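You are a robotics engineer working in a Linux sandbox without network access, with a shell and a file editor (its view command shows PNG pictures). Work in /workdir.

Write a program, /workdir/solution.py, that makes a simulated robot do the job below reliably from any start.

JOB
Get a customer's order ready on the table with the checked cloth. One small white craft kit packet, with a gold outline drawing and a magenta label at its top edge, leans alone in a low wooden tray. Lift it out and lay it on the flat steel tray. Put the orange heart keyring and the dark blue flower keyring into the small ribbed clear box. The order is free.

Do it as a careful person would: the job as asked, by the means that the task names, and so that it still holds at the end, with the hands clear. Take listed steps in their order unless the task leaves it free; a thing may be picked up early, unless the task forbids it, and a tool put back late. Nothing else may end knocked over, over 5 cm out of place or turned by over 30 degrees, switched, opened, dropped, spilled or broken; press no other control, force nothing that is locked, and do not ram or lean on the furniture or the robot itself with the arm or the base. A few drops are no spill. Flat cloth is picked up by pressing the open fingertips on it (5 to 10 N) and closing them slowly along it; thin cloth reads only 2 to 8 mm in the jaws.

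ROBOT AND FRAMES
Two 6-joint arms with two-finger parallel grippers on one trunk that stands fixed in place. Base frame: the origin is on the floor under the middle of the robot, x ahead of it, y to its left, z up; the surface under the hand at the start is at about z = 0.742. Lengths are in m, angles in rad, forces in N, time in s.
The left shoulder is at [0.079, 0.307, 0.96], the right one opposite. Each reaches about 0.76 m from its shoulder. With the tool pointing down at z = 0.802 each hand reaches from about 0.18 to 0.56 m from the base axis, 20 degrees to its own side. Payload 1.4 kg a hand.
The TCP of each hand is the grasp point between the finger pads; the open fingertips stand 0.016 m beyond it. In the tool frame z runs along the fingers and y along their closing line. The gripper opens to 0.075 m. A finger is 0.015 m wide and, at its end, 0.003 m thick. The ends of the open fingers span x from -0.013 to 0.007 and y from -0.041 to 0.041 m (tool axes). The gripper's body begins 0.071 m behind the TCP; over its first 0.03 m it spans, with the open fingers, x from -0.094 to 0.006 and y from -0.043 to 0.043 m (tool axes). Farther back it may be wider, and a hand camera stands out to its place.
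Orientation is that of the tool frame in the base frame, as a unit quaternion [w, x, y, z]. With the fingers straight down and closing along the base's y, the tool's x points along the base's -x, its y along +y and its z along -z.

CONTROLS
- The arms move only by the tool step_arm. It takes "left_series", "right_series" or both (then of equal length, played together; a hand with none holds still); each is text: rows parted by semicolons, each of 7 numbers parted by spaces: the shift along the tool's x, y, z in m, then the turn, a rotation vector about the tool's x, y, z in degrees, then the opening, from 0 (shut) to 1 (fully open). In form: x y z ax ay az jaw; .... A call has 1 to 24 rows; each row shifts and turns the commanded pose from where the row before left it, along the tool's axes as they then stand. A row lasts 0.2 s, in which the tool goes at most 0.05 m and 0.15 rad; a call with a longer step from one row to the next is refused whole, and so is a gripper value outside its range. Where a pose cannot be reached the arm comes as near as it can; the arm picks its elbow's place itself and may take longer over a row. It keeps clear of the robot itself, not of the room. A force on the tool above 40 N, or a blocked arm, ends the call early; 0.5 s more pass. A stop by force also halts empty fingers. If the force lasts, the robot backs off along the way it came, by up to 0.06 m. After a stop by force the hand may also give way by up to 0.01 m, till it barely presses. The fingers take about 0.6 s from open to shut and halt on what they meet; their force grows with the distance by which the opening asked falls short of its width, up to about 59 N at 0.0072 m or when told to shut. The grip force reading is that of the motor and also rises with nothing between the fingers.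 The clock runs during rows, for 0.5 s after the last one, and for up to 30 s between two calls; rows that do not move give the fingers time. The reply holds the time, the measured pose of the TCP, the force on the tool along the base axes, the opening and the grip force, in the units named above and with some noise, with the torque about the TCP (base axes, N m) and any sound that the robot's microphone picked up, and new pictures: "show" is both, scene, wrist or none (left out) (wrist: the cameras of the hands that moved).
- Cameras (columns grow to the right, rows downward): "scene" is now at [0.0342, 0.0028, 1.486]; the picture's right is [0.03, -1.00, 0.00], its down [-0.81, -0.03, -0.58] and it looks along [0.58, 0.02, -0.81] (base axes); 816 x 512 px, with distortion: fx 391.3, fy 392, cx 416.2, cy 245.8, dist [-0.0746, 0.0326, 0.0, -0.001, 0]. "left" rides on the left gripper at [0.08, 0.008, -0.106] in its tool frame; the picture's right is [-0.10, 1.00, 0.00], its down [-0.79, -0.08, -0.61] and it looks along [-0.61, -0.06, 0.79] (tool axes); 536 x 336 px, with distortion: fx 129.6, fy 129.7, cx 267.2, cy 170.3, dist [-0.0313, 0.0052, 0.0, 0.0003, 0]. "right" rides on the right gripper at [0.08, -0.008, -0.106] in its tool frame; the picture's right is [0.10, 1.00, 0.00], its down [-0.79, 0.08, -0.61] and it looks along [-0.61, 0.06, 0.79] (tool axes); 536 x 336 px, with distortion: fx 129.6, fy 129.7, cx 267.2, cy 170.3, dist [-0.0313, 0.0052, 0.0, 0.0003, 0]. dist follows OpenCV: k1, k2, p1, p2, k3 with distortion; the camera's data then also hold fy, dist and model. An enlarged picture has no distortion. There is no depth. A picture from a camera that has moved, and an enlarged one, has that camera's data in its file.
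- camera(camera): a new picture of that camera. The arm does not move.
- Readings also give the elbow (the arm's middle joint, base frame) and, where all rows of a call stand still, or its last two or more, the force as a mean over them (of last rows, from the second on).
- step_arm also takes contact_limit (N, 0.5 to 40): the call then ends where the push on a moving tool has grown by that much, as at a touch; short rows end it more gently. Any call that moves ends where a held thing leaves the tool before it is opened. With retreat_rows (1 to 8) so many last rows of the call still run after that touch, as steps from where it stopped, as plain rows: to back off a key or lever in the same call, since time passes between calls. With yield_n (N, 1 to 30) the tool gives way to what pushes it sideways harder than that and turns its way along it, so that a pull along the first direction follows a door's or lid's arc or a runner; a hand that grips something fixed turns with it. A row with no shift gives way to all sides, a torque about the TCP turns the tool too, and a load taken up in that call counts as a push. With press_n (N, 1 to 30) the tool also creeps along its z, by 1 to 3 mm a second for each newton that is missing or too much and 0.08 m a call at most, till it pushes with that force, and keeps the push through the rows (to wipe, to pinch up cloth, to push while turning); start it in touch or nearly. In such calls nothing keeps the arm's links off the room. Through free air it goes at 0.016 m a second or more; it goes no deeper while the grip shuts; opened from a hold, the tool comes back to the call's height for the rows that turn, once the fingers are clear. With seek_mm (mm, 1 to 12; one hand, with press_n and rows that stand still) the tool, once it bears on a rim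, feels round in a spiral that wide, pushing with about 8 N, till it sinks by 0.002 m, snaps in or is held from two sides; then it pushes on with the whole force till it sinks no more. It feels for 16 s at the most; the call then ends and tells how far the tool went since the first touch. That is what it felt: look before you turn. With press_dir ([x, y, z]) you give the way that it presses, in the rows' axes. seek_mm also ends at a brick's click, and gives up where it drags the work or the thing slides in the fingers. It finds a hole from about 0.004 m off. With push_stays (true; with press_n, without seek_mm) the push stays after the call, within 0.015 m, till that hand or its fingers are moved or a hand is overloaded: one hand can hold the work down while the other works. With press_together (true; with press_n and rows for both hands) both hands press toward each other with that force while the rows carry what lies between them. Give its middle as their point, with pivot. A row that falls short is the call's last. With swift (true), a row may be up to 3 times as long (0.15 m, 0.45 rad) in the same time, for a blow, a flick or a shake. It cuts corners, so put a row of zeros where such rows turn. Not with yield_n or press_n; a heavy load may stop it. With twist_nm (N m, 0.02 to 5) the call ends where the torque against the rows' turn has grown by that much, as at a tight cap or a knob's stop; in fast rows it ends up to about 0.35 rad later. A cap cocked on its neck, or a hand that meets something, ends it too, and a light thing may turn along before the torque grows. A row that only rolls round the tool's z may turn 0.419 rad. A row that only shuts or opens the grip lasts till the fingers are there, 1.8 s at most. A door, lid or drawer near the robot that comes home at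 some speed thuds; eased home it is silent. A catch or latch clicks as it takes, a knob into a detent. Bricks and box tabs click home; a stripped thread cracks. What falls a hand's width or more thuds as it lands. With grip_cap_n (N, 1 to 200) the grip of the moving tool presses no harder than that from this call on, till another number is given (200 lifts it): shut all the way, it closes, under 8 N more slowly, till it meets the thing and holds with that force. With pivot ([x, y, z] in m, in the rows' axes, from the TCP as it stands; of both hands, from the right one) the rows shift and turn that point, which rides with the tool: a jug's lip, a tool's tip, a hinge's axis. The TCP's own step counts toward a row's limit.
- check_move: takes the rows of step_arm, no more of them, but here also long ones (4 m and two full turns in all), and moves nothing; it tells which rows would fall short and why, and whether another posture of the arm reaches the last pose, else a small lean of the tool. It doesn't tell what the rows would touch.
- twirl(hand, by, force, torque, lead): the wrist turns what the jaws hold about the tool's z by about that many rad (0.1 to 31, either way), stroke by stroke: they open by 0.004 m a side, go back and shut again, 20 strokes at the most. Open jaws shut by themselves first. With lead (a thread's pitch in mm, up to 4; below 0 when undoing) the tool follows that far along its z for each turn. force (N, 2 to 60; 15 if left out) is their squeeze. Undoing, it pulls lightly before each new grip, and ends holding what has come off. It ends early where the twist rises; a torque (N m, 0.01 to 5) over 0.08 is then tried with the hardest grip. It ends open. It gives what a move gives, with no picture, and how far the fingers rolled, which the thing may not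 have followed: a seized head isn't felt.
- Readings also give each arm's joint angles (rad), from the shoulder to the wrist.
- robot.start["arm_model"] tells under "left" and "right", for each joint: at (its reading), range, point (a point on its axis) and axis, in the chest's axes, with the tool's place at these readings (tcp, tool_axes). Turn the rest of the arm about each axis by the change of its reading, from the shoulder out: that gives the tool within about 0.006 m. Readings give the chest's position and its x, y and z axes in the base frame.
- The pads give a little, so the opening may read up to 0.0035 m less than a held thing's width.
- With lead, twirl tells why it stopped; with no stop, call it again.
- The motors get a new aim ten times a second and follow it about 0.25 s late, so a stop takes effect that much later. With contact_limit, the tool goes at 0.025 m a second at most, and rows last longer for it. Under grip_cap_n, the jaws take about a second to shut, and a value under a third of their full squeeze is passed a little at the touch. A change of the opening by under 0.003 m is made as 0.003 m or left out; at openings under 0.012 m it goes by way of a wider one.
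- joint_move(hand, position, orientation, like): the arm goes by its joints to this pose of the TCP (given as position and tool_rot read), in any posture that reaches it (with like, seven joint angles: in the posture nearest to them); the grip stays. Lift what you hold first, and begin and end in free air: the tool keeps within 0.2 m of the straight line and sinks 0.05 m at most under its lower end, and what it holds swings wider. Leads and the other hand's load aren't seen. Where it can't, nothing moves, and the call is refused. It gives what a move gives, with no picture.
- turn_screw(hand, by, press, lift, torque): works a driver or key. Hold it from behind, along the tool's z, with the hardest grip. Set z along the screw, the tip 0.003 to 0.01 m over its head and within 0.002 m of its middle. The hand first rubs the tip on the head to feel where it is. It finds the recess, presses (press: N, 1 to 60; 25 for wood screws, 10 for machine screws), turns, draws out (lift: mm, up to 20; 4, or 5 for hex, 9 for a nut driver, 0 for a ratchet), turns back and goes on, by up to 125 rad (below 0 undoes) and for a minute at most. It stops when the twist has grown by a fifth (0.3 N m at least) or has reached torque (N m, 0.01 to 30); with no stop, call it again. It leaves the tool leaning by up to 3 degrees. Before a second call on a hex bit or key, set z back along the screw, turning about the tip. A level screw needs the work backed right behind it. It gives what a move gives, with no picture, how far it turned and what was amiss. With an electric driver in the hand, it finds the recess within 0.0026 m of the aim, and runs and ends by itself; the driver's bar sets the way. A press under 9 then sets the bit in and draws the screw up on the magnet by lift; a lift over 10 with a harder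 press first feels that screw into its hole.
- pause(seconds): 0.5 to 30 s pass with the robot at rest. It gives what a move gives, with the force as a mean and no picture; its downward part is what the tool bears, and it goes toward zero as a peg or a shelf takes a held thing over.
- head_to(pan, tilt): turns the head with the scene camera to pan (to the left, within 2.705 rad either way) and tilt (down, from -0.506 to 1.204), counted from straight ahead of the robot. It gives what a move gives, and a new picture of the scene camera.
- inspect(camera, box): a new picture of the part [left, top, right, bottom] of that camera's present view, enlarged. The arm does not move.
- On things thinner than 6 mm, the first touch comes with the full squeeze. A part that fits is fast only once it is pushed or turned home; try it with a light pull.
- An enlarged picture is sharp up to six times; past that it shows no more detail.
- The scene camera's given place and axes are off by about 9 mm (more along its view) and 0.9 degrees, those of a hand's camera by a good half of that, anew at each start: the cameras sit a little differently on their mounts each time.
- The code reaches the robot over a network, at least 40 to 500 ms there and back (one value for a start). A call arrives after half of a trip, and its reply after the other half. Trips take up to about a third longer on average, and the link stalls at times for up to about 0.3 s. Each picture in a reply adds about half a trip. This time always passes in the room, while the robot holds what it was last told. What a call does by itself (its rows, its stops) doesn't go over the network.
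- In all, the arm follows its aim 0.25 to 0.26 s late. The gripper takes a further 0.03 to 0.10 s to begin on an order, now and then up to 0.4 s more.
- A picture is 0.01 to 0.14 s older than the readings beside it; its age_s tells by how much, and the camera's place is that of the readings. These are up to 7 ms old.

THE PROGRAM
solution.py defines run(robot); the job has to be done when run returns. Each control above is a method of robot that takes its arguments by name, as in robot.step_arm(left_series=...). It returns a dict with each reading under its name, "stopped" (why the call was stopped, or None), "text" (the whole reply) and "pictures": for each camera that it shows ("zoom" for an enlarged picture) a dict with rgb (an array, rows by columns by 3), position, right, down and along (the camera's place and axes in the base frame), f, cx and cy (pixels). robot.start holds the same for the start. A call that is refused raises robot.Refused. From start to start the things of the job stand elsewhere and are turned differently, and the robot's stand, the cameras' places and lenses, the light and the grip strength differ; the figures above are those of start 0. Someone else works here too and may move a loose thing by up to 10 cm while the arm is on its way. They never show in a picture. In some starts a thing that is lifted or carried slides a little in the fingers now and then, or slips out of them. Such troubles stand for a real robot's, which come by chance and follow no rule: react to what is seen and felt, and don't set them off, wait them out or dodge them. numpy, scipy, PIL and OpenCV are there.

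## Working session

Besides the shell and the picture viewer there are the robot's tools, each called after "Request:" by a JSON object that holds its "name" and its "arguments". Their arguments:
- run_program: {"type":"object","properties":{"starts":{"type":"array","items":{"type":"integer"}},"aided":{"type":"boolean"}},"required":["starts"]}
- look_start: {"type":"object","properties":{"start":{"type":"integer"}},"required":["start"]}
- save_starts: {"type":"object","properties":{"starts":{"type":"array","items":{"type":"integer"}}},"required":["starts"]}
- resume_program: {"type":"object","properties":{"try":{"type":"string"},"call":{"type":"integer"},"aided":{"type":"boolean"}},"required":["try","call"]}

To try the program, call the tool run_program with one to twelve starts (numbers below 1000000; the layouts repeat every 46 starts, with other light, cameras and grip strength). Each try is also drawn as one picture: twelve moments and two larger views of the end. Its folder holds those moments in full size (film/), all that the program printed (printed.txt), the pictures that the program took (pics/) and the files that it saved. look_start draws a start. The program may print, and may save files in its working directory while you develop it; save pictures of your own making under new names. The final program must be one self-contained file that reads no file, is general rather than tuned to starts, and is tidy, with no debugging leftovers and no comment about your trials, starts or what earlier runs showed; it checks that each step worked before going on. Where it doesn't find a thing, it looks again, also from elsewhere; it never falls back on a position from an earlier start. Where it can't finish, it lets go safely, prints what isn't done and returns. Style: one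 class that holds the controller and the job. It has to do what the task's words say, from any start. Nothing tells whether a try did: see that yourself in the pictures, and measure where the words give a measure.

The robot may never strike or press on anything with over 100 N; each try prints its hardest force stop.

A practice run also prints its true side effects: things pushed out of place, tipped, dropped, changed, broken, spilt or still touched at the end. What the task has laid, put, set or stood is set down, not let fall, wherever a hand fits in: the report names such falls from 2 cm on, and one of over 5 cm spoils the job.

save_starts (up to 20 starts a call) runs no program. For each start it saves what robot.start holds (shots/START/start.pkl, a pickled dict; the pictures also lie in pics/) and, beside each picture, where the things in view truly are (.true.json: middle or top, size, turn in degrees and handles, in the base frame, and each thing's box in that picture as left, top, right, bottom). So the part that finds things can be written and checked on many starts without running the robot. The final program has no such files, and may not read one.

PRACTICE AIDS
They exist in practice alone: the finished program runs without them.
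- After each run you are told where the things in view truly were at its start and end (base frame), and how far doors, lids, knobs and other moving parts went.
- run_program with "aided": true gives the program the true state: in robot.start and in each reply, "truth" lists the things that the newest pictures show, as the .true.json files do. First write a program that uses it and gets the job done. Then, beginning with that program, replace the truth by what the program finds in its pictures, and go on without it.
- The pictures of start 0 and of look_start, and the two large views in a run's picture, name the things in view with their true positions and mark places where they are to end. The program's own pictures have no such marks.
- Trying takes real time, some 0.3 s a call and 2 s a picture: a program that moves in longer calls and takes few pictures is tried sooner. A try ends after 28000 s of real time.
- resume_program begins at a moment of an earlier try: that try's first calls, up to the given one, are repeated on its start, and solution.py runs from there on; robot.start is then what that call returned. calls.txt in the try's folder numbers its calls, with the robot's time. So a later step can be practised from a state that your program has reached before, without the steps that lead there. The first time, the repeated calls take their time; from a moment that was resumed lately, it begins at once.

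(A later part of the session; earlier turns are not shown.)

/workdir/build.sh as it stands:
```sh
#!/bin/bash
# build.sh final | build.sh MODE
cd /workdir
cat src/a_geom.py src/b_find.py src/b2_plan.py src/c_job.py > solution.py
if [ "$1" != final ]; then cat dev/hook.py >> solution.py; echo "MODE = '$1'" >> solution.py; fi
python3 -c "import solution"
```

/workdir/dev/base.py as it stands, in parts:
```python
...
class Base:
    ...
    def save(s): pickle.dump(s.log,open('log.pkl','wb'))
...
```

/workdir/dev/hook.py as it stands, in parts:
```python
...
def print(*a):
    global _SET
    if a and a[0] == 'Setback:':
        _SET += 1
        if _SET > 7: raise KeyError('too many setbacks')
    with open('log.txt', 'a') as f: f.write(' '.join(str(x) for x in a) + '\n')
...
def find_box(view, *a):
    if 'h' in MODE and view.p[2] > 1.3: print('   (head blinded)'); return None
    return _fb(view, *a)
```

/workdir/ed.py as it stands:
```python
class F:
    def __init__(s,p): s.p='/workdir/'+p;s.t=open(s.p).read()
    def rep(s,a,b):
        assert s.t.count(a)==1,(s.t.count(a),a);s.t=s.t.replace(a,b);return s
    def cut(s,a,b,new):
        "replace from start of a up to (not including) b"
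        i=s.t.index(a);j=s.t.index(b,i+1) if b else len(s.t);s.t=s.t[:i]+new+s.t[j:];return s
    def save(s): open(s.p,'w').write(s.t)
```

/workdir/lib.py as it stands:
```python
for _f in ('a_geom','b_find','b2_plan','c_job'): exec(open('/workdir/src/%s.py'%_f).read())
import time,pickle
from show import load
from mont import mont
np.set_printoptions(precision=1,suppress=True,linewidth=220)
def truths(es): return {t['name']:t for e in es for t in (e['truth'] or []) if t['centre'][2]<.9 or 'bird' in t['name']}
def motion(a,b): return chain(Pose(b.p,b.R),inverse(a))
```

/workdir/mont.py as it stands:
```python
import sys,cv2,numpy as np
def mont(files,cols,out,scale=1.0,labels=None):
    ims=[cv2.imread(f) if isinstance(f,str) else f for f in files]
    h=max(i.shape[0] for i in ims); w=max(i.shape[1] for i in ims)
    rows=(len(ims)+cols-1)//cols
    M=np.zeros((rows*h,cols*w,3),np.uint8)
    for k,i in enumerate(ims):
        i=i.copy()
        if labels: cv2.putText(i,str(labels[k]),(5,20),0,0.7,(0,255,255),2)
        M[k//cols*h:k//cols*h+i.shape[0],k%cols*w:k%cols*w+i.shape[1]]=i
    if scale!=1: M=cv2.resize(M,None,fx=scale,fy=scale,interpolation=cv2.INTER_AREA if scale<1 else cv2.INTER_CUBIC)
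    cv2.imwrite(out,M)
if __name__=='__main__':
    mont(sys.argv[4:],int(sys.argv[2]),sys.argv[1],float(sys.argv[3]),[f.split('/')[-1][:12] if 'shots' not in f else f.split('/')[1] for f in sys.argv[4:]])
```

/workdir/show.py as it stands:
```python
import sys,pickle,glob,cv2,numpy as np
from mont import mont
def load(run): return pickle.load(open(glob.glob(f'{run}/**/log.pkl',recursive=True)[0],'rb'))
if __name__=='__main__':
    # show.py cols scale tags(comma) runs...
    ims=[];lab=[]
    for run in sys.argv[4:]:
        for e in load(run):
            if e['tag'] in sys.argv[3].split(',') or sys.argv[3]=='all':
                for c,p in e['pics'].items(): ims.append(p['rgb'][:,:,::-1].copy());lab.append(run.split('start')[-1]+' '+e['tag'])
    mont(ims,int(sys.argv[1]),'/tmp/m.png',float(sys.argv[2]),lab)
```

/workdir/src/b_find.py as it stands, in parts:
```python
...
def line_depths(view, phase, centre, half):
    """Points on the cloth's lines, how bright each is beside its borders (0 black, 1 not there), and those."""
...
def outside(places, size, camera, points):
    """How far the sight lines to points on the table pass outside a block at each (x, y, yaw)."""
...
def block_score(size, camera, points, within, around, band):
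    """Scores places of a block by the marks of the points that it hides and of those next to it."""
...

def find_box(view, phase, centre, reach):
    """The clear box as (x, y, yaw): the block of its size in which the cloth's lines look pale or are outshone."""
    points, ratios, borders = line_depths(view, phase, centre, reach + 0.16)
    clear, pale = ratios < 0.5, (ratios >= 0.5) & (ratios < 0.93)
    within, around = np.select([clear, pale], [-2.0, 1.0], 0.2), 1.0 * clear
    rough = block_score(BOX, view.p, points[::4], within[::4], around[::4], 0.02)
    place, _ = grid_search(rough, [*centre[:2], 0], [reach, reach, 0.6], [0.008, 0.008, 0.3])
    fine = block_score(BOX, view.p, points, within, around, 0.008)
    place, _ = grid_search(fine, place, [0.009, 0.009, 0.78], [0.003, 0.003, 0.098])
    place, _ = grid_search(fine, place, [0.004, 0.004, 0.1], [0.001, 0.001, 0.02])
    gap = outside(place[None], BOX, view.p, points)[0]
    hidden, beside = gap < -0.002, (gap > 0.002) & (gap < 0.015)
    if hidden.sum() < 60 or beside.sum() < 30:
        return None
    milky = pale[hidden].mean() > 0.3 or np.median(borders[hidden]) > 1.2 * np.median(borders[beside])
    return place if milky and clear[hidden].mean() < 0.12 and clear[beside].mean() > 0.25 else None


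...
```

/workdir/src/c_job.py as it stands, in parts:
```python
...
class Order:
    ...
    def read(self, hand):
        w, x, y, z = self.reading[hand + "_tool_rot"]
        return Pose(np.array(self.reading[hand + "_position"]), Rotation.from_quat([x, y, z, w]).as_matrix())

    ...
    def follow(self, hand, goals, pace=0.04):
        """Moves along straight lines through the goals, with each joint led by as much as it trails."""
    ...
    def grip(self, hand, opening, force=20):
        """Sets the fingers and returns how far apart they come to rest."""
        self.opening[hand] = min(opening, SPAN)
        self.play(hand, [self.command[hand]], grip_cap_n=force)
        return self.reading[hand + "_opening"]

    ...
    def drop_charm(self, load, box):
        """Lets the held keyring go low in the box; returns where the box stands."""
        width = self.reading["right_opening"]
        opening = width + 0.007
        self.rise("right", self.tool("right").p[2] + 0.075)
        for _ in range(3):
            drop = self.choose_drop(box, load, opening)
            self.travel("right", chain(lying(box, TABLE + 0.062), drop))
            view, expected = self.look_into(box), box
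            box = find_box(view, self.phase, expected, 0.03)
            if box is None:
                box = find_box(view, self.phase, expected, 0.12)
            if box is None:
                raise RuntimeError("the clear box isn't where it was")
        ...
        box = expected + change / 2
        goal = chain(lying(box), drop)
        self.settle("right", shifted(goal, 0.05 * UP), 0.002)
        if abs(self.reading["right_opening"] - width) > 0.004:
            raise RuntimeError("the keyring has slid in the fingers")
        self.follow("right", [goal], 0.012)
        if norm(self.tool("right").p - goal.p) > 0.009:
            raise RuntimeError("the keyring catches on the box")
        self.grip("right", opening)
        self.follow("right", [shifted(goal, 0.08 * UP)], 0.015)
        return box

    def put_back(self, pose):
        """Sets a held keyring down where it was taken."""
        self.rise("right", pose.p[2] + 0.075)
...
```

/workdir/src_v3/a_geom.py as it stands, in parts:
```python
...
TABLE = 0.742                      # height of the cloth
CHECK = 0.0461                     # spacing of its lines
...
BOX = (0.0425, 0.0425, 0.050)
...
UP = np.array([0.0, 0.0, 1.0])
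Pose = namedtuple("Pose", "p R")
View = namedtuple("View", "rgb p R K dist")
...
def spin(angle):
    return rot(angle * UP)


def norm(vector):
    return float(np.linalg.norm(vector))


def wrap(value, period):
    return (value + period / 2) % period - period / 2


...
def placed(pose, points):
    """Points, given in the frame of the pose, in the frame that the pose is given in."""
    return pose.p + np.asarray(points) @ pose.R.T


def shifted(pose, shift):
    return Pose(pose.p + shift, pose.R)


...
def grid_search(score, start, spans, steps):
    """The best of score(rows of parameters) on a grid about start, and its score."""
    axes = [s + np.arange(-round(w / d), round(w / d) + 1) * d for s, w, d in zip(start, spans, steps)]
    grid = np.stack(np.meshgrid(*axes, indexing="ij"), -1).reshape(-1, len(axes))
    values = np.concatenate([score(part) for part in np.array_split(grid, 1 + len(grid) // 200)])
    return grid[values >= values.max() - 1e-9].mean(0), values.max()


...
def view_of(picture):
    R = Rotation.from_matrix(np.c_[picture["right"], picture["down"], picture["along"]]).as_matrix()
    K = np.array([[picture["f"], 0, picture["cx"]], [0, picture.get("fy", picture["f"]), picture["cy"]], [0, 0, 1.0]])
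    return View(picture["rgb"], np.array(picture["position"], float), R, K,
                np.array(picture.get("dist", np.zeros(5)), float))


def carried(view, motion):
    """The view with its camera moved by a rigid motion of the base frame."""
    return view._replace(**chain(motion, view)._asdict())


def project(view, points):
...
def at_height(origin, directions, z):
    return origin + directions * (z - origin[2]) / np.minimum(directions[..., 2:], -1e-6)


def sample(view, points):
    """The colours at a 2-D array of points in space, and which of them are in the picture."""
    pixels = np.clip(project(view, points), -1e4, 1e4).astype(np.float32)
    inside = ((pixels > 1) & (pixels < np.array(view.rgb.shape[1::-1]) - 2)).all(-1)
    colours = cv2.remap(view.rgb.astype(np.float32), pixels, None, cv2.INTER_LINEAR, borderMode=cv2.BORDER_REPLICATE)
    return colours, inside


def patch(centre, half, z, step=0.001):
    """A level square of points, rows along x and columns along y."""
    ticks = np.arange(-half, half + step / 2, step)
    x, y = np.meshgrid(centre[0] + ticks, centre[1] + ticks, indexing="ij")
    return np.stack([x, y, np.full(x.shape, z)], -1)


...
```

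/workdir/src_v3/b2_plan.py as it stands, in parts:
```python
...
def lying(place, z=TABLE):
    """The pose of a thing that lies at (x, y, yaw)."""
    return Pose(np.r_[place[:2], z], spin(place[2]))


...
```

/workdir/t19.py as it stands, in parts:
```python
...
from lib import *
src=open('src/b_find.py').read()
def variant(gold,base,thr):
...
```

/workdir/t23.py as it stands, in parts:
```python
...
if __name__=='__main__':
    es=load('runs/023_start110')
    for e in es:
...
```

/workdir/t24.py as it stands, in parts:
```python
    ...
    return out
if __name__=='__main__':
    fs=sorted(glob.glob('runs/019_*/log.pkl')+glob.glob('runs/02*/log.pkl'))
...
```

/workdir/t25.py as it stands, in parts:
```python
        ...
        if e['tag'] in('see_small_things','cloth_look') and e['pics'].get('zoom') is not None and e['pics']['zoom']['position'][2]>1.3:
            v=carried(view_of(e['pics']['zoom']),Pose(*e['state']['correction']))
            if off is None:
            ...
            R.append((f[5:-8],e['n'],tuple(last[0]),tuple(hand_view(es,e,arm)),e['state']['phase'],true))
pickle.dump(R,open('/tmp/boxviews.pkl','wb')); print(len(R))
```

View /tmp/m.png

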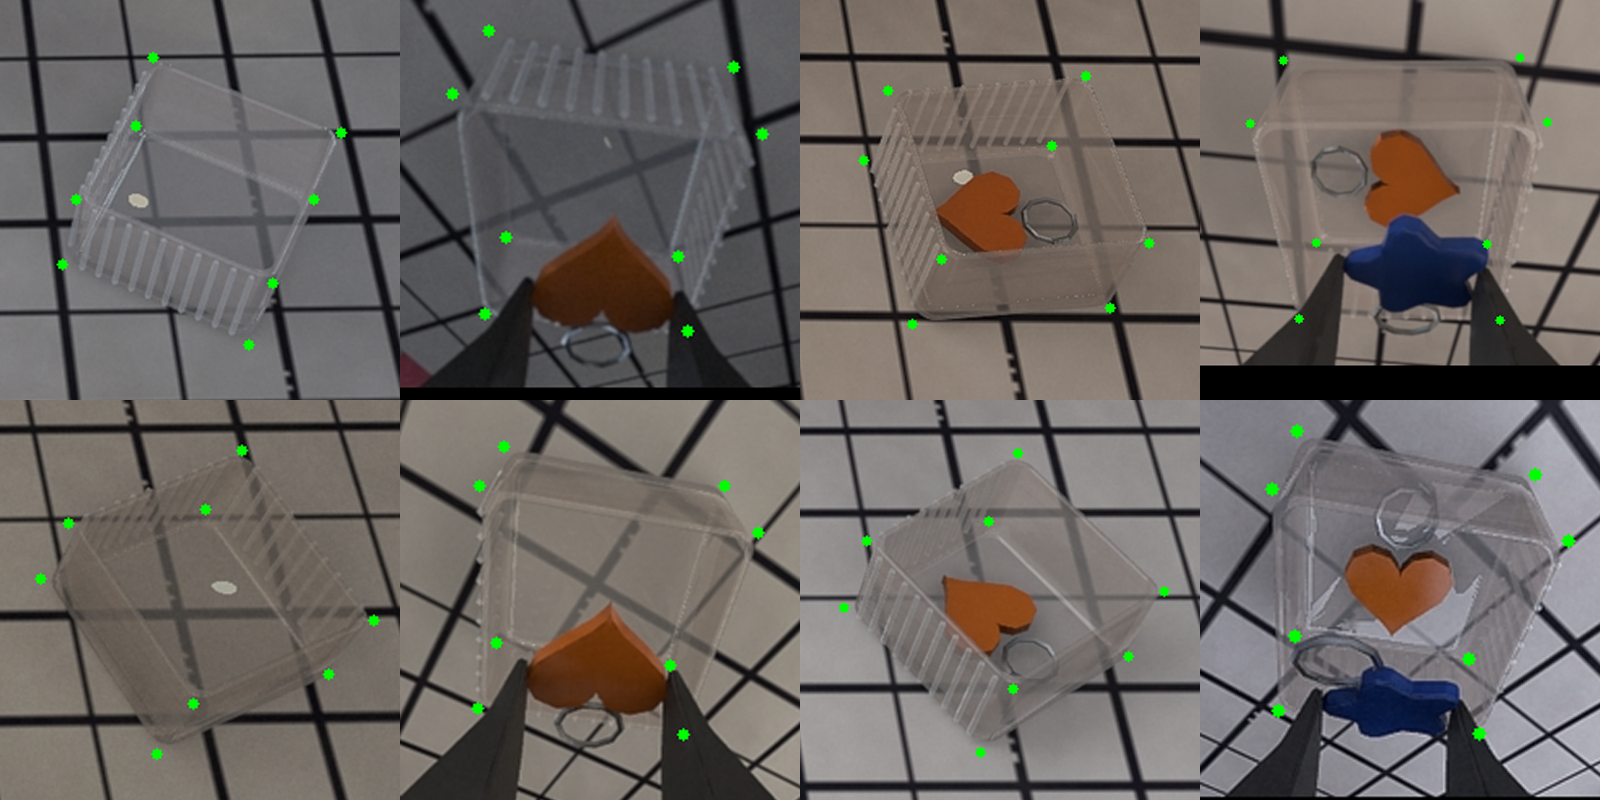

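```bash
cd /workdir && cat > t26.py <<'E'
from lib import *
from multiprocessing import Pool
import sys
cv2.setNumThreads(1)
R=pickle.load(open('/tmp/boxviews.pkl','rb'))
def edge_score(view, centre, rings=((0.0415,0.05),(0.041,0.002)), eps=.01, blur=.0007, span=.032, dark=.65):
    scale = view.K[0, 0] / norm(view.p - lying(centre).p)
    grey = np.log(cv2.GaussianBlur(view.rgb.astype(np.float32).mean(2), (0, 0), blur * scale) + 10)
    slopes = np.dstack(np.gradient(grey)[::-1]) * 0.001 * scale
    slopes /= np.sqrt((slopes ** 2).sum(2, keepdims=True) + eps ** 2)
    slopes *= ndimage.minimum_filter(grey > np.median(grey) + np.log(dark), 1+int(.003*scale))[..., None]
    local = np.array([[spin(k * np.pi / 2) @ [half, y, z] for y in np.linspace(-span, span, 20)] for k in range(4) for half, z in rings])
    def score(places):
        c, s = np.cos(places[:, 2, None, None]), np.sin(places[:, 2, None, None])
        x, y, z = np.moveaxis(local, -1, 0)
        px = project(view, np.stack([places[:, 0, None, None] + c * x - s * y, places[:, 1, None, None] + s * x + c * y, TABLE + z + 0 * c], -1))
        t = px[:, :, -1:] - px[:, :, :1]; t /= np.linalg.norm(t, axis=-1, keepdims=True)
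        g = cv2.remap(slopes.astype(np.float32), px.reshape(len(places), -1, 2).astype(np.float32), None, cv2.INTER_LINEAR).reshape(px.shape)
        along = (g * t).sum(-1)
        return ((g ** 2).sum(-1) - 4 * along ** 2).clip(-.2,1).mean((1, 2))
    return score
def refine(view, place, **k):
    sc = edge_score(view, place, **k)
    place, _ = grid_search(sc, place, [.012, .012, .75], [.0015, .0015, .04])
    return grid_search(sc, place, [.002, .002, .04], [.0005, .0005, .01])
def base(r): return [find_box(View(*v), r[4], r[5], .03) for v in r[2:4]]
def work(a):
    i,k=a; r=R[i]; out=[]
    for v,p in zip(r[2:4],B[i]):
        if p is None: out.append([np.nan]*4); continue
        x,s=refine(View(*v),p,**k) if k is not None else (p,0)
        out.append(np.r_[1e3*(x-r[5])[:2],np.degrees(wrap(x[2]-r[5][2],np.pi/2)),100*s])
    return out
import os
if os.path.exists('/tmp/boxbase.pkl'): B=pickle.load(open('/tmp/boxbase.pkl','rb'))
else: B=[base(r) for r in R]; pickle.dump(B,open('/tmp/boxbase.pkl','wb'))
def ev(k,step=1):
    with Pool(2) as P: X=np.array(P.map(work,[(i,k) for i in range(0,len(R),step)]))
    print(k)
    for j,n in enumerate(('scene','hand')):
        x=X[:,j]; x=x[~np.isnan(x[:,0])]
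        print('  ',n,len(x),'mean',x.mean(0),'std',x.std(0),'worst yaw',np.sort(np.abs(x[:,2]))[-5:],'worst xy',np.sort(np.hypot(x[:,0],x[:,1]))[-4:],flush=True)
    return X
if __name__=='__main__':
    ev(None); t=time.time(); ev({}); print(time.time()-t)
E
OMP_NUM_THREADS=1 OPENBLAS_NUM_THREADS=1 python3 t26.py
```

```text
None
   scene 144 mean [ 1.3 -0.7 -0.4  0. ] std [1.8 1.6 4.5 0. ] worst yaw [12.  12.  12.  13.1 13.8] worst xy [ 7.2  8.1 10.3 10.3]
   hand 144 mean [ 1.4 -0.5  0.1  0. ] std [2.2 4.1 4.2 0. ] worst yaw [10.  10.9 14.7 17.  29. ] worst xy [16.  18.  23.1 25. ]
{}
   scene 144 mean [ 0.  -0.7 -0.2 40.9] std [2.9 1.5 1.7 7.1] worst yaw [4.9 6.4 7.  9.8 9.8] worst xy [10.7 12.8 13.3 14.2]
   hand 144 mean [ 0.  -0.6 -0.3 34.8] std [2.5 3.5 3.8 6.9] worst yaw [12.  20.6 21.3 21.5 22.4] worst xy [14.8 17.4 21.  23.9]
26.884278297424316
```

```bash
cd /workdir && cat > t27.py <<'E'
from t26 import *
import t26
def line_score(view, phase, centre):
    points, ratios, _ = line_depths(view, phase, centre, .16)
    clear, pale = ratios < 0.5, (ratios >= 0.5) & (ratios < 0.93)
    within, around = np.select([clear, pale], [-2.0, 1.0], 0.2), 1.0 * clear
    keep=np.abs(outside(centre[None],BOX,view.p,points)[0])<.035
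    return block_score(BOX, view.p, points[keep], within[keep], around[keep], 0.008)
if __name__=='__main__':
    # where, about the truth, the edges lie: score against half size and height
    for j in (2,3):
        T=np.zeros((9,9));U=np.zeros((9,9))
        for r in R[::6]:
            v=View(*r[j]); p=refine(v,r[5])[0]
            if norm((p-r[5])[:2])>.005: continue
            for a,h in enumerate(np.arange(.036,.0441,.001)):
                for b in range(9):
                    T[a,b]+=edge_score(v,p,rings=((h,.046+.001*b),))(p[None])[0]
                    U[a,b]+=edge_score(v,p,rings=((h,-.002+.001*b),))(p[None])[0]
        print(T*4);print(U*4)
E
OMP_NUM_THREADS=1 OPENBLAS_NUM_THREADS=1 python3 t27.py; cat > /tmp/a.py <<'E'
from t26 import *
X=ev({})
def draw(v,place,col,im):
    for z in (0,BOX[2]):
        c=placed(lying(place),[[BOX[0],BOX[1],z],[-BOX[0],BOX[1],z],[-BOX[0],-BOX[1],z],[BOX[0],-BOX[1],z]])
        for p in project(v,c): cv2.circle(im,tuple(int(x) for x in p),3,col,-1)
ims=[];lab=[]
for j,n in ((0,4),(1,8)):
  for i in np.argsort(-(np.hypot(X[:,j,0],X[:,j,1])+np.abs(X[:,j,2])))[:n]:
        r=R[i]; v=View(*r[2+j])
        im=v.rgb[:,:,::-1].copy(); draw(v,r[5],(0,255,0),im); draw(v,r[5]+np.r_[X[i,j,:2]/1e3,np.radians(X[i,j,2])],(0,0,255),im)
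        c=project(v,lying(r[5]).p+[0,0,.025]); s=v.K[0,0]*.09/norm(v.p-lying(r[5]).p)
        M=np.array([[170/s,0,170-c[0]*170/s],[0,170/s,170-c[1]*170/s]])
        ims.append(cv2.warpAffine(im,M,(340,340),flags=cv2.INTER_CUBIC)); lab.append(r[0]+' %d'%r[1]); print(lab[-1],X[i,j],1e3*(B[i][j]-r[5])[:2])
mont(ims,4,'/tmp/m.png',1,lab)
E
OMP_NUM_THREADS=1 OPENBLAS_NUM_THREADS=1 python3 /tmp/a.py
```

```text
[[ 3.5  2.1  1.7  0.7  0.   1.7  6.   8.9  7.7]
 [ 9.1  7.2  6.   6.1  7.2 10.4 10.4  7.9  8.2]
 [17.3 12.5 12.1 14.1 17.3 13.6  9.6  8.9  8.1]
 [22.3 23.2 24.  22.  16.3 14.1 15.9 18.  18.8]
 [23.2 32.7 30.6 21.5 16.7 17.8 21.  21.3 15.1]
 [22.7 18.3 25.6 35.9 36.8 31.7 20.  11.8 10.5]
 [20.  24.6 25.8 27.5 34.2 32.7 27.4 22.7 17.2]
 [15.9 18.5 21.  20.4 14.5 18.3 22.7 22.8 19.4]
 [12.4 13.2 12.2 11.6 13.7 11.2 12.1 18.  19.3]]
[[11.3 11.8 13.8 16.8 19.8 17.9 13.9 10.1 12.1]
 [11.  15.5 21.  23.7 20.8 16.3 14.8 17.5 18. ]
 [20.  21.5 20.9 18.9 16.6 17.2 19.7 20.8 19.9]
 [24.7 22.6 16.9 16.2 20.5 23.9 23.8 21.1 19.6]
 [21.3 19.5 24.4 23.7 20.5 19.5 21.4 20.7 16.8]
 [23.5 25.1 24.3 27.7 30.3 26.1 18.6 13.2 11.6]
 [22.5 24.3 25.3 22.6 20.  19.1 16.7 14.  11.2]
 [23.2 21.4 18.8 17.4 14.5 11.5 11.3 11.3 11.6]
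 [19.9 18.8 15.8 11.  10.1 11.1  8.9  7.1  7.5]]
[[ 4.8  4.4  3.1  2.7  2.4  2.6  2.4  2.5  3.8]
 [ 5.8  4.6  3.8  3.2  3.3  4.5  5.   7.4  9.7]
 [ 8.4  8.2  8.   9.7 10.7 10.5 10.9 11.1  9.7]
 [13.9 14.6 16.4 17.5 15.4 12.5 10.4 10.  10.4]
 [22.7 23.1 17.5 11.3 14.9 17.9 19.1 18.4 17.4]
 [11.1 15.6 23.7 30.2 30.  25.3 20.4 17.5 13.4]
 [18.8 21.5 24.  23.7 21.5 21.  17.2 12.7  9.4]
 [17.1 14.9 12.4 10.4  9.1 10.5 11.  12.1 11.1]
 [ 8.8  9.   6.4  5.9  6.6  5.8  4.6  4.8  6.3]]
[[11.3 11.9 12.3 14.  15.1 14.7 12.9 10.9 10.5]
 [12.7 13.6 15.4 16.7 16.  13.6 11.3 11.5 12.8]
 [16.1 15.8 16.1 15.5 14.4 15.4 18.2 19.  18.2]
 [18.6 20.  19.7 18.6 18.3 17.6 15.8 12.5 11.5]
 [21.1 20.5 19.  16.7 14.9 15.3 15.8 16.  16.2]
 [15.1 14.7 16.5 20.2 22.5 20.8 17.7 14.1 11.2]
 [16.1 15.8 16.2 15.7 13.4 11.9 13.  12.4 10.4]
 [12.1 12.  11.7  9.7  8.9  8.4  7.8  6.5  7. ]
 [ 8.4  8.5  7.4  6.8  6.5  7.2  7.4  7.4  6.8]]
{}
   scene 144 mean [ 0.  -0.7 -0.2 40.9] std [2.9 1.5 1.7 7.1] worst yaw [4.9 6.4 7.  9.8 9.8] worst xy [10.7 12.8 13.3 14.2]
   hand 144 mean [ 0.  -0.6 -0.3 34.8] std [2.5 3.5 3.8 6.9] worst yaw [12.  20.6 21.3 21.5 22.4] worst xy [14.8 17.4 21.  23.9]
019_start68 36 [12.5 -4.5 -9.8 36. ] [ 1. -1.]
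023_start114 34 [12.  -4.5 -9.8 34.6] [ 2. -4.]
019_start67 35 [10.  -3.  -7.  32.7] [1. 2.]
023_start113 37 [10.5 -2.  -6.4 33.5] [1. 2.]
023_start108 61 [ 15.5   8.  -21.5  19.4] [11.  3.]
022_start115 49 [ -6.5  23.  -12.   30.4] [-2. 23.]
023_start108 37 [ 12.    6.5 -21.3  24.2] [0. 1.]
023_start117 59 [-11.   -4.  -20.6  27.6] [1. 1.]
022_start94 59 [ 0.5 -7.5 22.4 23.7] [ 4. -4.]
023_start114 34 [  1.  -21.   -5.4  23.8] [  1. -25.]
021_start69 91 [-3.  14.5 -1.  27.7] [1. 3.]
021_start75 81 [-7.5  1.   0.4 36.6] [0. 2.]
```

View /tmp/m.png

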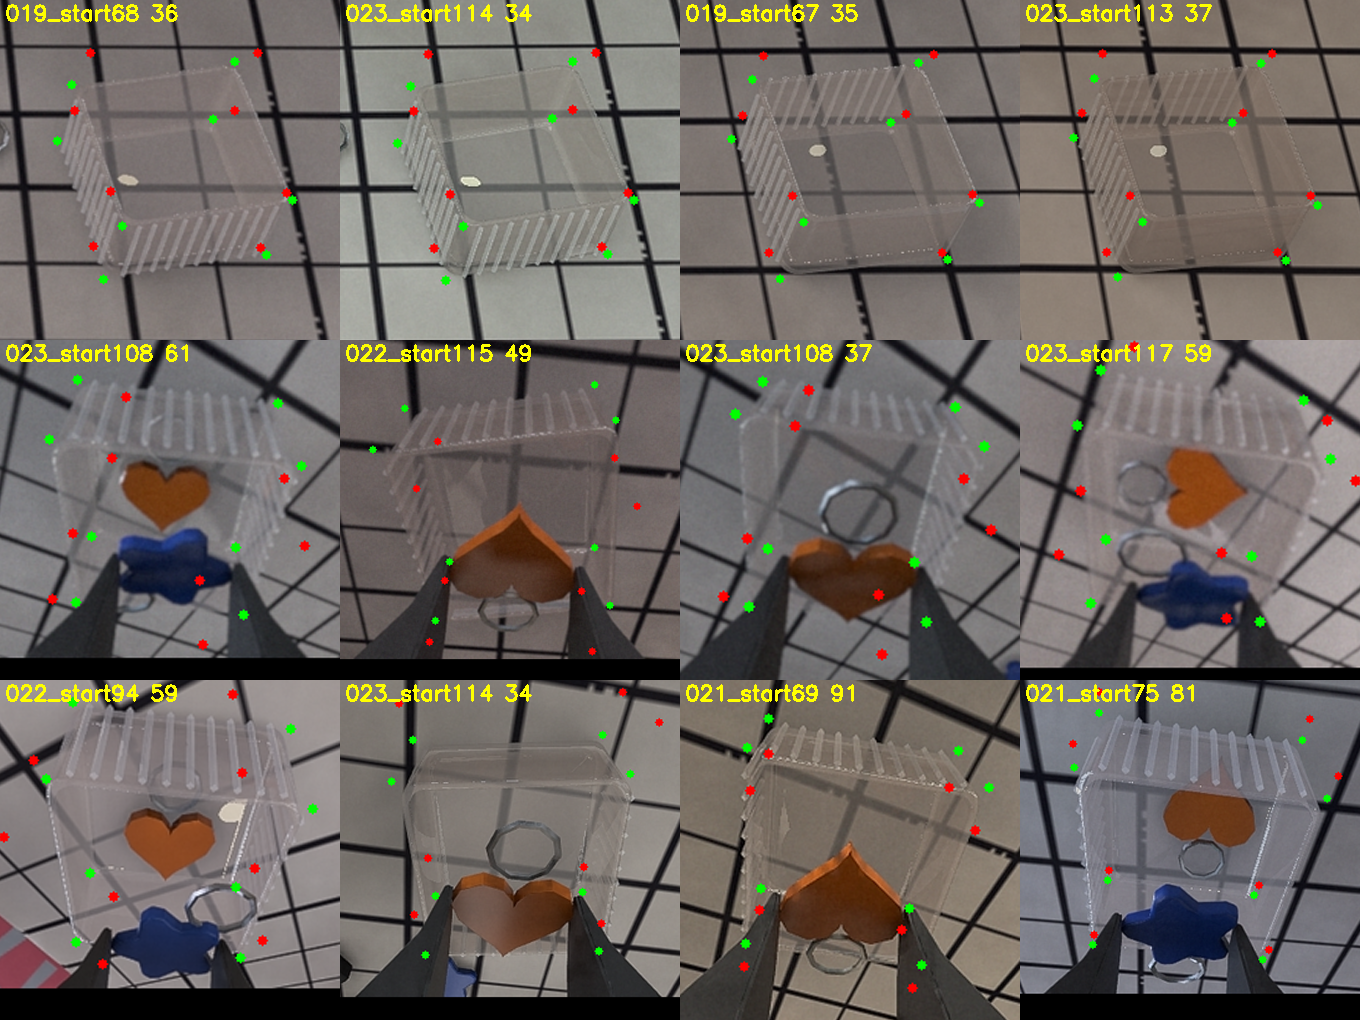

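```bash
cd /workdir && cat > t28.py <<'E'
from t26 import *
from t27 import line_score
def outline_score(view, phase, centre, z, eps=1e-4, blur=1.4, soft=1.5, mask=.004, half=.0412):
    points = patch(centre, 0.1, z, 0.0005)
    dx, dy = np.gradient(ndimage.gaussian_filter(np.log(sample(view, points)[0].mean(2) + 10), blur), 0.5)
    off_lines = np.abs(wrap(at_height(view.p, points - view.p, TABLE)[..., :2] - phase, CHECK)).min(2) > mask
    grain = ndimage.gaussian_filter(off_lines * (dx + 1j * dy) ** 2 / (dx ** 2 + dy ** 2 + eps), soft)
    outward = np.repeat([1, 1j, -1, -1j], 22)
    sides = outward * (half + 1j * np.tile(np.linspace(-0.032, 0.032, 22), 4))
    def score(places):
        turn = np.exp(1j * places[:, 2:])
        at = ((places[:, :2] - points[0, 0, :2]) @ [[1], [1j]] + turn * sides) / 0.0005
        return (grain[np.rint(at.real).astype(int), np.rint(at.imag).astype(int)] / (turn * outward) ** 2).real.sum(1)
    return score
WS=[0,.1,.3,1]
def work(a):
    i,k=a; r=R[i]; out=[]; k=dict(k); wb=k.pop('wb',1)
    for v,p in zip(r[2:4],B[i]):
        if p is None: p=r[5]+[.01,0,.3]
        v=View(*v); top,bot=outline_score(v,r[4],p,TABLE+.0495,**k),outline_score(v,r[4],p,TABLE+.002,**k); ln=line_score(v,r[4],p)
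        o=[]
        G={}
        def terms(P):
            key=P.tobytes()
            if key not in G: G[key]=(top(P)+wb*bot(P),ln(P))
            return G[key]
        for w in WS:
            sc=lambda P: (lambda t:t[0]+w*t[1])(terms(P))
            x,_=grid_search(sc,p,[.014,.014,.75],[.002,.002,.05]); x,s=grid_search(sc,x,[.002,.002,.04],[.0005,.0005,.01])
            o.append(np.r_[1e3*(x-r[5])[:2],np.degrees(wrap(x[2]-r[5][2],np.pi/2)),s])
        out.append(o)
    return out
def ev(k,step=1):
    with Pool(2) as P: X=np.array(P.map(work,[(i,k) for i in range(0,len(R),step)]))
    print(k)
    for j,n in enumerate(('scene','hand')):
      for m,w in enumerate(WS):
        x=X[:,j,m]
        print('  ',n,w,'mean',x.mean(0),'std',x.std(0),'worst yaw',np.sort(np.abs(x[:,2]))[-5:],'worst xy',np.sort(np.hypot(x[:,0],x[:,1]))[-4:],flush=True)
    return X
if __name__=='__main__':
    t=time.time(); X=ev({}); print(time.time()-t); np.save('/tmp/X.npy',X)
E
OMP_NUM_THREADS=1 OPENBLAS_NUM_THREADS=1 python3 t28.py
```

```text
{}
   scene 0 mean [-0.5 -0.5  0.1 61.9] std [ 1.5  1.3  0.9 10. ] worst yaw [2.2 2.3 2.5 3.3 4.4] worst xy [4.  4.1 4.5 4.5]
   scene 0.1 mean [-0.3 -0.6  0.1 84.2] std [ 1.5  1.3  0.8 10.2] worst yaw [2.2 2.3 2.5 2.5 3.1] worst xy [3.6 3.6 4.  4.1]
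   scene 0.3 mean [  0.   -0.6   0.  130.2] std [ 1.3  1.2  1.1 11.6] worst yaw [2.5 2.6 2.7 4.3 5.3] worst xy [3.5 3.5 3.5 3.6]
   scene 1 mean [  0.5  -0.5  -0.  295.7] std [ 1.2  1.2  1.9 23.6] worst yaw [ 6.   6.4  6.4  7.  10. ] worst xy [3.2 3.6 4.  5.7]
   hand 0 mean [-0.5 -0.7  0.2 50. ] std [4.5 4.5 2.8 9.2] worst yaw [ 4.7  4.8  5.8 11.4 26.3] worst xy [17.5 19.8 20.5 30.8]
   hand 0.1 mean [ 0.1 -0.6  0.1 74.4] std [ 2.3  2.7  1.4 10.8] worst yaw [3.2 3.4 4.1 5.4 6.4] worst xy [14.9 15.7 17.4 17.5]
   hand 0.3 mean [  0.3  -0.6   0.  125.2] std [ 1.6  2.2  1.5 16.1] worst yaw [3.6 3.7 3.8 5.8 6. ] worst xy [ 4.9 11.1 12.1 17.5]
   hand 1 mean [  0.8  -0.6  -0.3 308. ] std [ 2.   2.5  2.4 42. ] worst yaw [ 5.8  6.   8.2 12.  16.4] worst xy [ 5.7 10.6 20.2 23.5]
34.740031480789185
```

```bash
cd /workdir && cat > /tmp/e.py <<'E'
from ed import F
F('src/b_find.py').cut('''def find_box(view''','''    gap = outside(place[None], BOX, view.p, points)[0]''','''def outline_score(view, phase, centre, z):
    """Scores places of the box by the edges in the picture that run along its sides at the height z.

    Points and directions in the plane are complex numbers here. The cloth's own lines are left out.
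    """
    points = patch(centre, 0.11, z, 0.0005)
    dx, dy = np.gradient(ndimage.gaussian_filter(np.log(sample(view, points)[0].mean(2) + 10), 1.4), 0.5)
    off_lines = np.abs(wrap(at_height(view.p, points - view.p, TABLE)[..., :2] - phase, CHECK)).min(2) > 0.004
    grain = ndimage.gaussian_filter(off_lines * (dx + 1j * dy) ** 2 / (dx ** 2 + dy ** 2 + 1e-4), 2)
    outward = np.repeat([1, 1j, -1, -1j], 22)
    sides = outward * (BOX[0] - 0.0013 + 1j * np.tile(np.linspace(-0.032, 0.032, 22), 4))

    def score(places):
        turn = np.exp(1j * places[:, 2:])
        at = np.round(((places[:, :2] - points[0, 0, :2]) @ [[1], [1j]] + turn * sides) / 0.0005)
        return (grain[at.real.astype(int), at.imag.astype(int)] / (turn * outward) ** 2).real.sum(1)
    return score


def find_box(view, phase, centre, reach):
    """The clear box as (x, y, yaw): the block of its size in which the cloth's lines look pale or are outshone."""
    points, ratios, borders = line_depths(view, phase, centre, reach + 0.16)
    clear, pale = ratios < 0.5, (ratios >= 0.5) & (ratios < 0.93)
    within, around = np.select([clear, pale], [-2.0, 1.0], 0.2), 1.0 * clear
    rough = block_score(BOX, view.p, points[::4], within[::4], around[::4], 0.02)
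    place, _ = grid_search(rough, [*centre[:2], 0], [reach, reach, 0.6], [0.008, 0.008, 0.3])
    near = outside(place[None], BOX, view.p, points)[0] < 0.045
    lines = block_score(BOX, view.p, points[near], 0.25 * within[near], 0.25 * around[near], 0.008)
    rim, foot = (outline_score(view, phase, place, TABLE + height) for height in (BOX[2] - 0.0005, 0.002))
    for spans, steps in (([0.027, 0.027, 0.78], [0.003, 0.003, 0.078]), ([0.003, 0.003, 0.06], [0.001, 0.001, 0.01])):
        place, _ = grid_search(lambda places: lines(places) + rim(places) + foot(places), place, spans, steps)
''').save()
F('src/c_job.py').rep('''        self.grip("right", opening)
        self.follow("right", [shifted(goal, 0.08 * UP)], 0.015)
        return box
''','''        self.grip("right", opening)
        self.follow("right", [shifted(goal, 0.015 * UP)], 0.015)
        self.grip("right", width - 0.004)
        self.follow("right", [shifted(goal, 0.08 * UP)], 0.015)
        return box
''').rep('''        """Lets the held keyring go low in the box; returns where the box stands."""
''','''        """Lets the held keyring go low in the box; returns where the box stands.

        The fingers narrow again on their way out, so that they can't take the box along.
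        """
''').save()
E
python3 /tmp/e.py; cat > t29.py <<'E'
from lib import *
from multiprocessing import Pool
cv2.setNumThreads(1)
R=pickle.load(open('/tmp/boxviews.pkl','rb'))
def work(i):
    r=R[i]; out=[]; rng=np.random.default_rng(i)
    for v,reach,d in zip(r[2:4],(.18,.03),(.05,.004)):
        t=time.process_time(); x=find_box(View(*v),r[4],r[5]+np.r_[rng.uniform(-d,d,2),0],reach); t=time.process_time()-t
        out.append(np.full(4,np.nan) if x is None else np.r_[1e3*(x-r[5])[:2],np.degrees(wrap(x[2]-r[5][2],np.pi/2)),t])
    return out
if __name__=='__main__':
    with Pool(2) as P: X=np.array(P.map(work,range(len(R))))
    for n,x in (('scene',X[:,0]),('hand',X[:,1]),('mean',X.mean(1))):
        print([R[i][:2] for i in np.nonzero(np.isnan(x[:,0])|(np.hypot(x[:,0],x[:,1])>6))[0]]); x=x[~np.isnan(x[:,0])]
        print('  ',n,len(x),'mean',x.mean(0),'std',x.std(0),'worst yaw',np.sort(np.abs(x[:,2]))[-5:],'worst xy',np.sort(np.hypot(x[:,0],x[:,1]))[-4:],flush=True)
E
OMP_NUM_THREADS=1 OPENBLAS_NUM_THREADS=1 python3 t29.py
```

```text
[]
   scene 144 mean [-0.  -0.5 -0.   1.1] std [1.3 1.1 1.2 0.1] worst yaw [2.7 2.7 4.9 5.1 5.3] worst xy [3.3 3.3 3.6 3.7]
[('015_start50', 69), ('016_start60', 37), ('023_start106', 60)]
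   hand 143 mean [ 0.1 -0.6  0.   0.6] std [1.9 1.3 1.4 0.1] worst yaw [2.6 3.  3.7 5.8 7. ] worst xy [ 4.3  4.3  8.5 15.9]
[('015_start50', 69), ('023_start106', 60)]
   mean 143 mean [ 0.1 -0.6  0.   0.8] std [1.2 1.  0.9 0.1] worst yaw [1.9 2.5 2.8 3.4 3.8] worst xy [3.1 3.2 3.6 8.8]
```

```bash
cd /workdir && cat > /tmp/a.py <<'E'
from lib import *
R=pickle.load(open('/tmp/boxviews.pkl','rb'))
np.set_printoptions(precision=2)
ims=[]
for r in R:
    v=View(*r[3]); points,ratios,borders=line_depths(v,r[4],r[5],.19)
    clear, pale = ratios < 0.5, (ratios >= 0.5) & (ratios < 0.93)
    gap = outside(r[5][None], BOX, v.p, points)[0]; hidden, beside = gap < -0.002, (gap > 0.002) & (gap < 0.015)
    s=np.array([hidden.sum(),beside.sum(),clear[hidden].mean(),pale[hidden].mean(),clear[beside].mean(),np.median(borders[hidden])/np.median(borders[beside])])
    if r[:2] in [('015_start50', 69), ('016_start60', 37), ('023_start106', 60)] or s[2]>.08 or s[3]<.36 or s[4]<.4:
        print(r[:2],s); ims.append(v.rgb[:,:,::-1].copy())
mont(ims[:6],3,'/tmp/m.png',.55)
E
python3 /tmp/a.py
```

```text
('015_start50', 69) [360.   258.     0.01   0.3    0.55   0.76]
('016_start58', 61) [421.   192.     0.01   0.36   0.7    0.75]
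('016_start60', 37) [311.   262.     0.01   0.47   0.77   1.06]
('022_start72', 48) [381.   183.     0.02   0.41   0.32   1.11]
('023_start106', 60) [374.   249.     0.02   0.69   0.88   0.75]
('024_start110', 36) [335.   239.     0.02   0.33   0.73   0.96]
```

View /tmp/m.png

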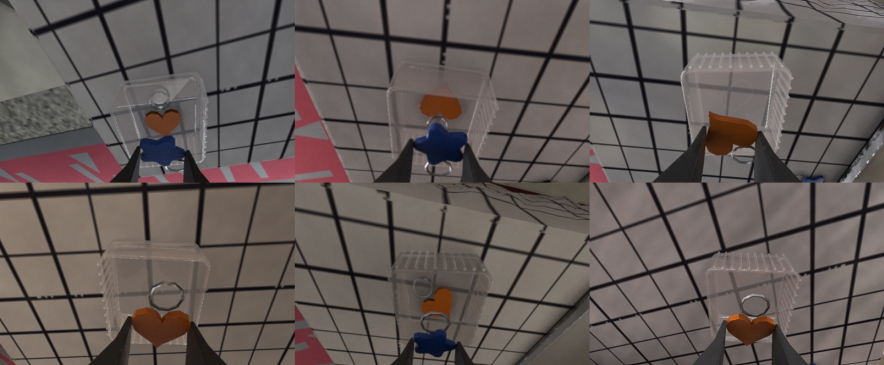

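```bash
cd /workdir && cat > t30.py <<'E'
from lib import *
from multiprocessing import Pool
cv2.setNumThreads(1)
np.set_printoptions(precision=2)
R=pickle.load(open('/tmp/boxviews.pkl','rb'))
src=open('src/b_find.py').read(); a=src.index('def find_box'); b=src.index('    if hidden.sum() < 60')
exec(src[a:b].replace('find_box','probe')+'''    return place,[hidden.sum(),beside.sum(),clear[hidden].mean(),pale[hidden].mean(),clear[beside].mean(),(rim(place[None])+foot(place[None]))[0]]''')
def work(i):
    r=R[i]; out=[]
    for j in (2,3):
        for d in (0,.13):
            p,s=probe(View(*r[j]),r[4],r[5]+spin(i*2.4)@[d,0,0],.03); out.append(np.r_[s,1e3*norm((p-r[5])[:2])])
    return out
if __name__=='__main__':
    es=load('runs/023_start110'); e=[e for e in es if e['n']==24][0]
    print(np.array(probe(carried(view_of(e['pics']['zoom']),Pose(*e['state']['correction'])),e['state']['phase'],np.array([.5,-.25,0]),.18)[1]))
    with Pool(2) as P: X=np.array(P.map(work,range(len(R))))
    for k,n in enumerate(('scene true','scene false','hand true','hand false')):
        x=X[:,k]; x=x[(x[:,0]>=60)&(x[:,1]>=30)&(x[:,2]<.12)]; print(n,len(x)); print(np.percentile(x,[0,3,50,97,100],axis=0))
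E
OMP_NUM_THREADS=1 OPENBLAS_NUM_THREADS=1 python3 t30.py 2>&1 | grep -v -i -e warn -e "ret = "
```

```text
[306.   144.     0.     0.28   1.    89.13]
scene true 144
[[247.   114.     0.     0.52   0.51  29.73   0.  ]
 [251.29 115.58   0.     0.58   0.95  38.56   0.  ]
 [281.   170.     0.01   0.78   1.    57.61   1.41]
 [311.71 234.71   0.03   0.95   1.    75.06   3.  ]
 [321.   246.     0.04   0.97   1.    76.47   3.61]]
scene false 51
[[ 84.    37.     0.     0.     0.    -1.94 140.24]
 [ 91.5   40.     0.     0.     0.08   0.77 142.83]
 [240.    94.     0.01   0.01   0.3   13.5  178.03]
 [363.5  177.     0.11   0.09   0.56  40.55 207.81]
 [368.   206.     0.12   0.14   0.63  52.44 213.59]]
hand true 144
[[274.   163.     0.     0.29   0.28  20.56   0.  ]
 [302.64 175.58   0.     0.38   0.53  28.12   0.  ]
 [357.   229.     0.01   0.56   0.77  46.14   1.41]
 [458.26 294.84   0.03   0.75   0.89  63.97   3.97]
 [495.   401.     0.03   0.82   0.95  72.02   4.47]]
hand false 38
[[ 67.    34.     0.     0.     0.    -0.96  53.19]
 [ 67.22  48.43   0.     0.     0.1    4.5   65.32]
 [233.   102.     0.02   0.11   0.26  25.22 156.74]
 [490.78 147.89   0.11   0.54   0.77  42.9  199.38]
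 [523.   216.     0.12   0.58   0.84  46.21 203.12]]
```

```bash
cd /workdir && python3 - <<'E'
from ed import F
F('src/b_find.py').rep('pale[hidden].mean() > 0.3 or','pale[hidden].mean() > 0.23 or').save()
E
./build.sh kp
```

```text
(no output)
```

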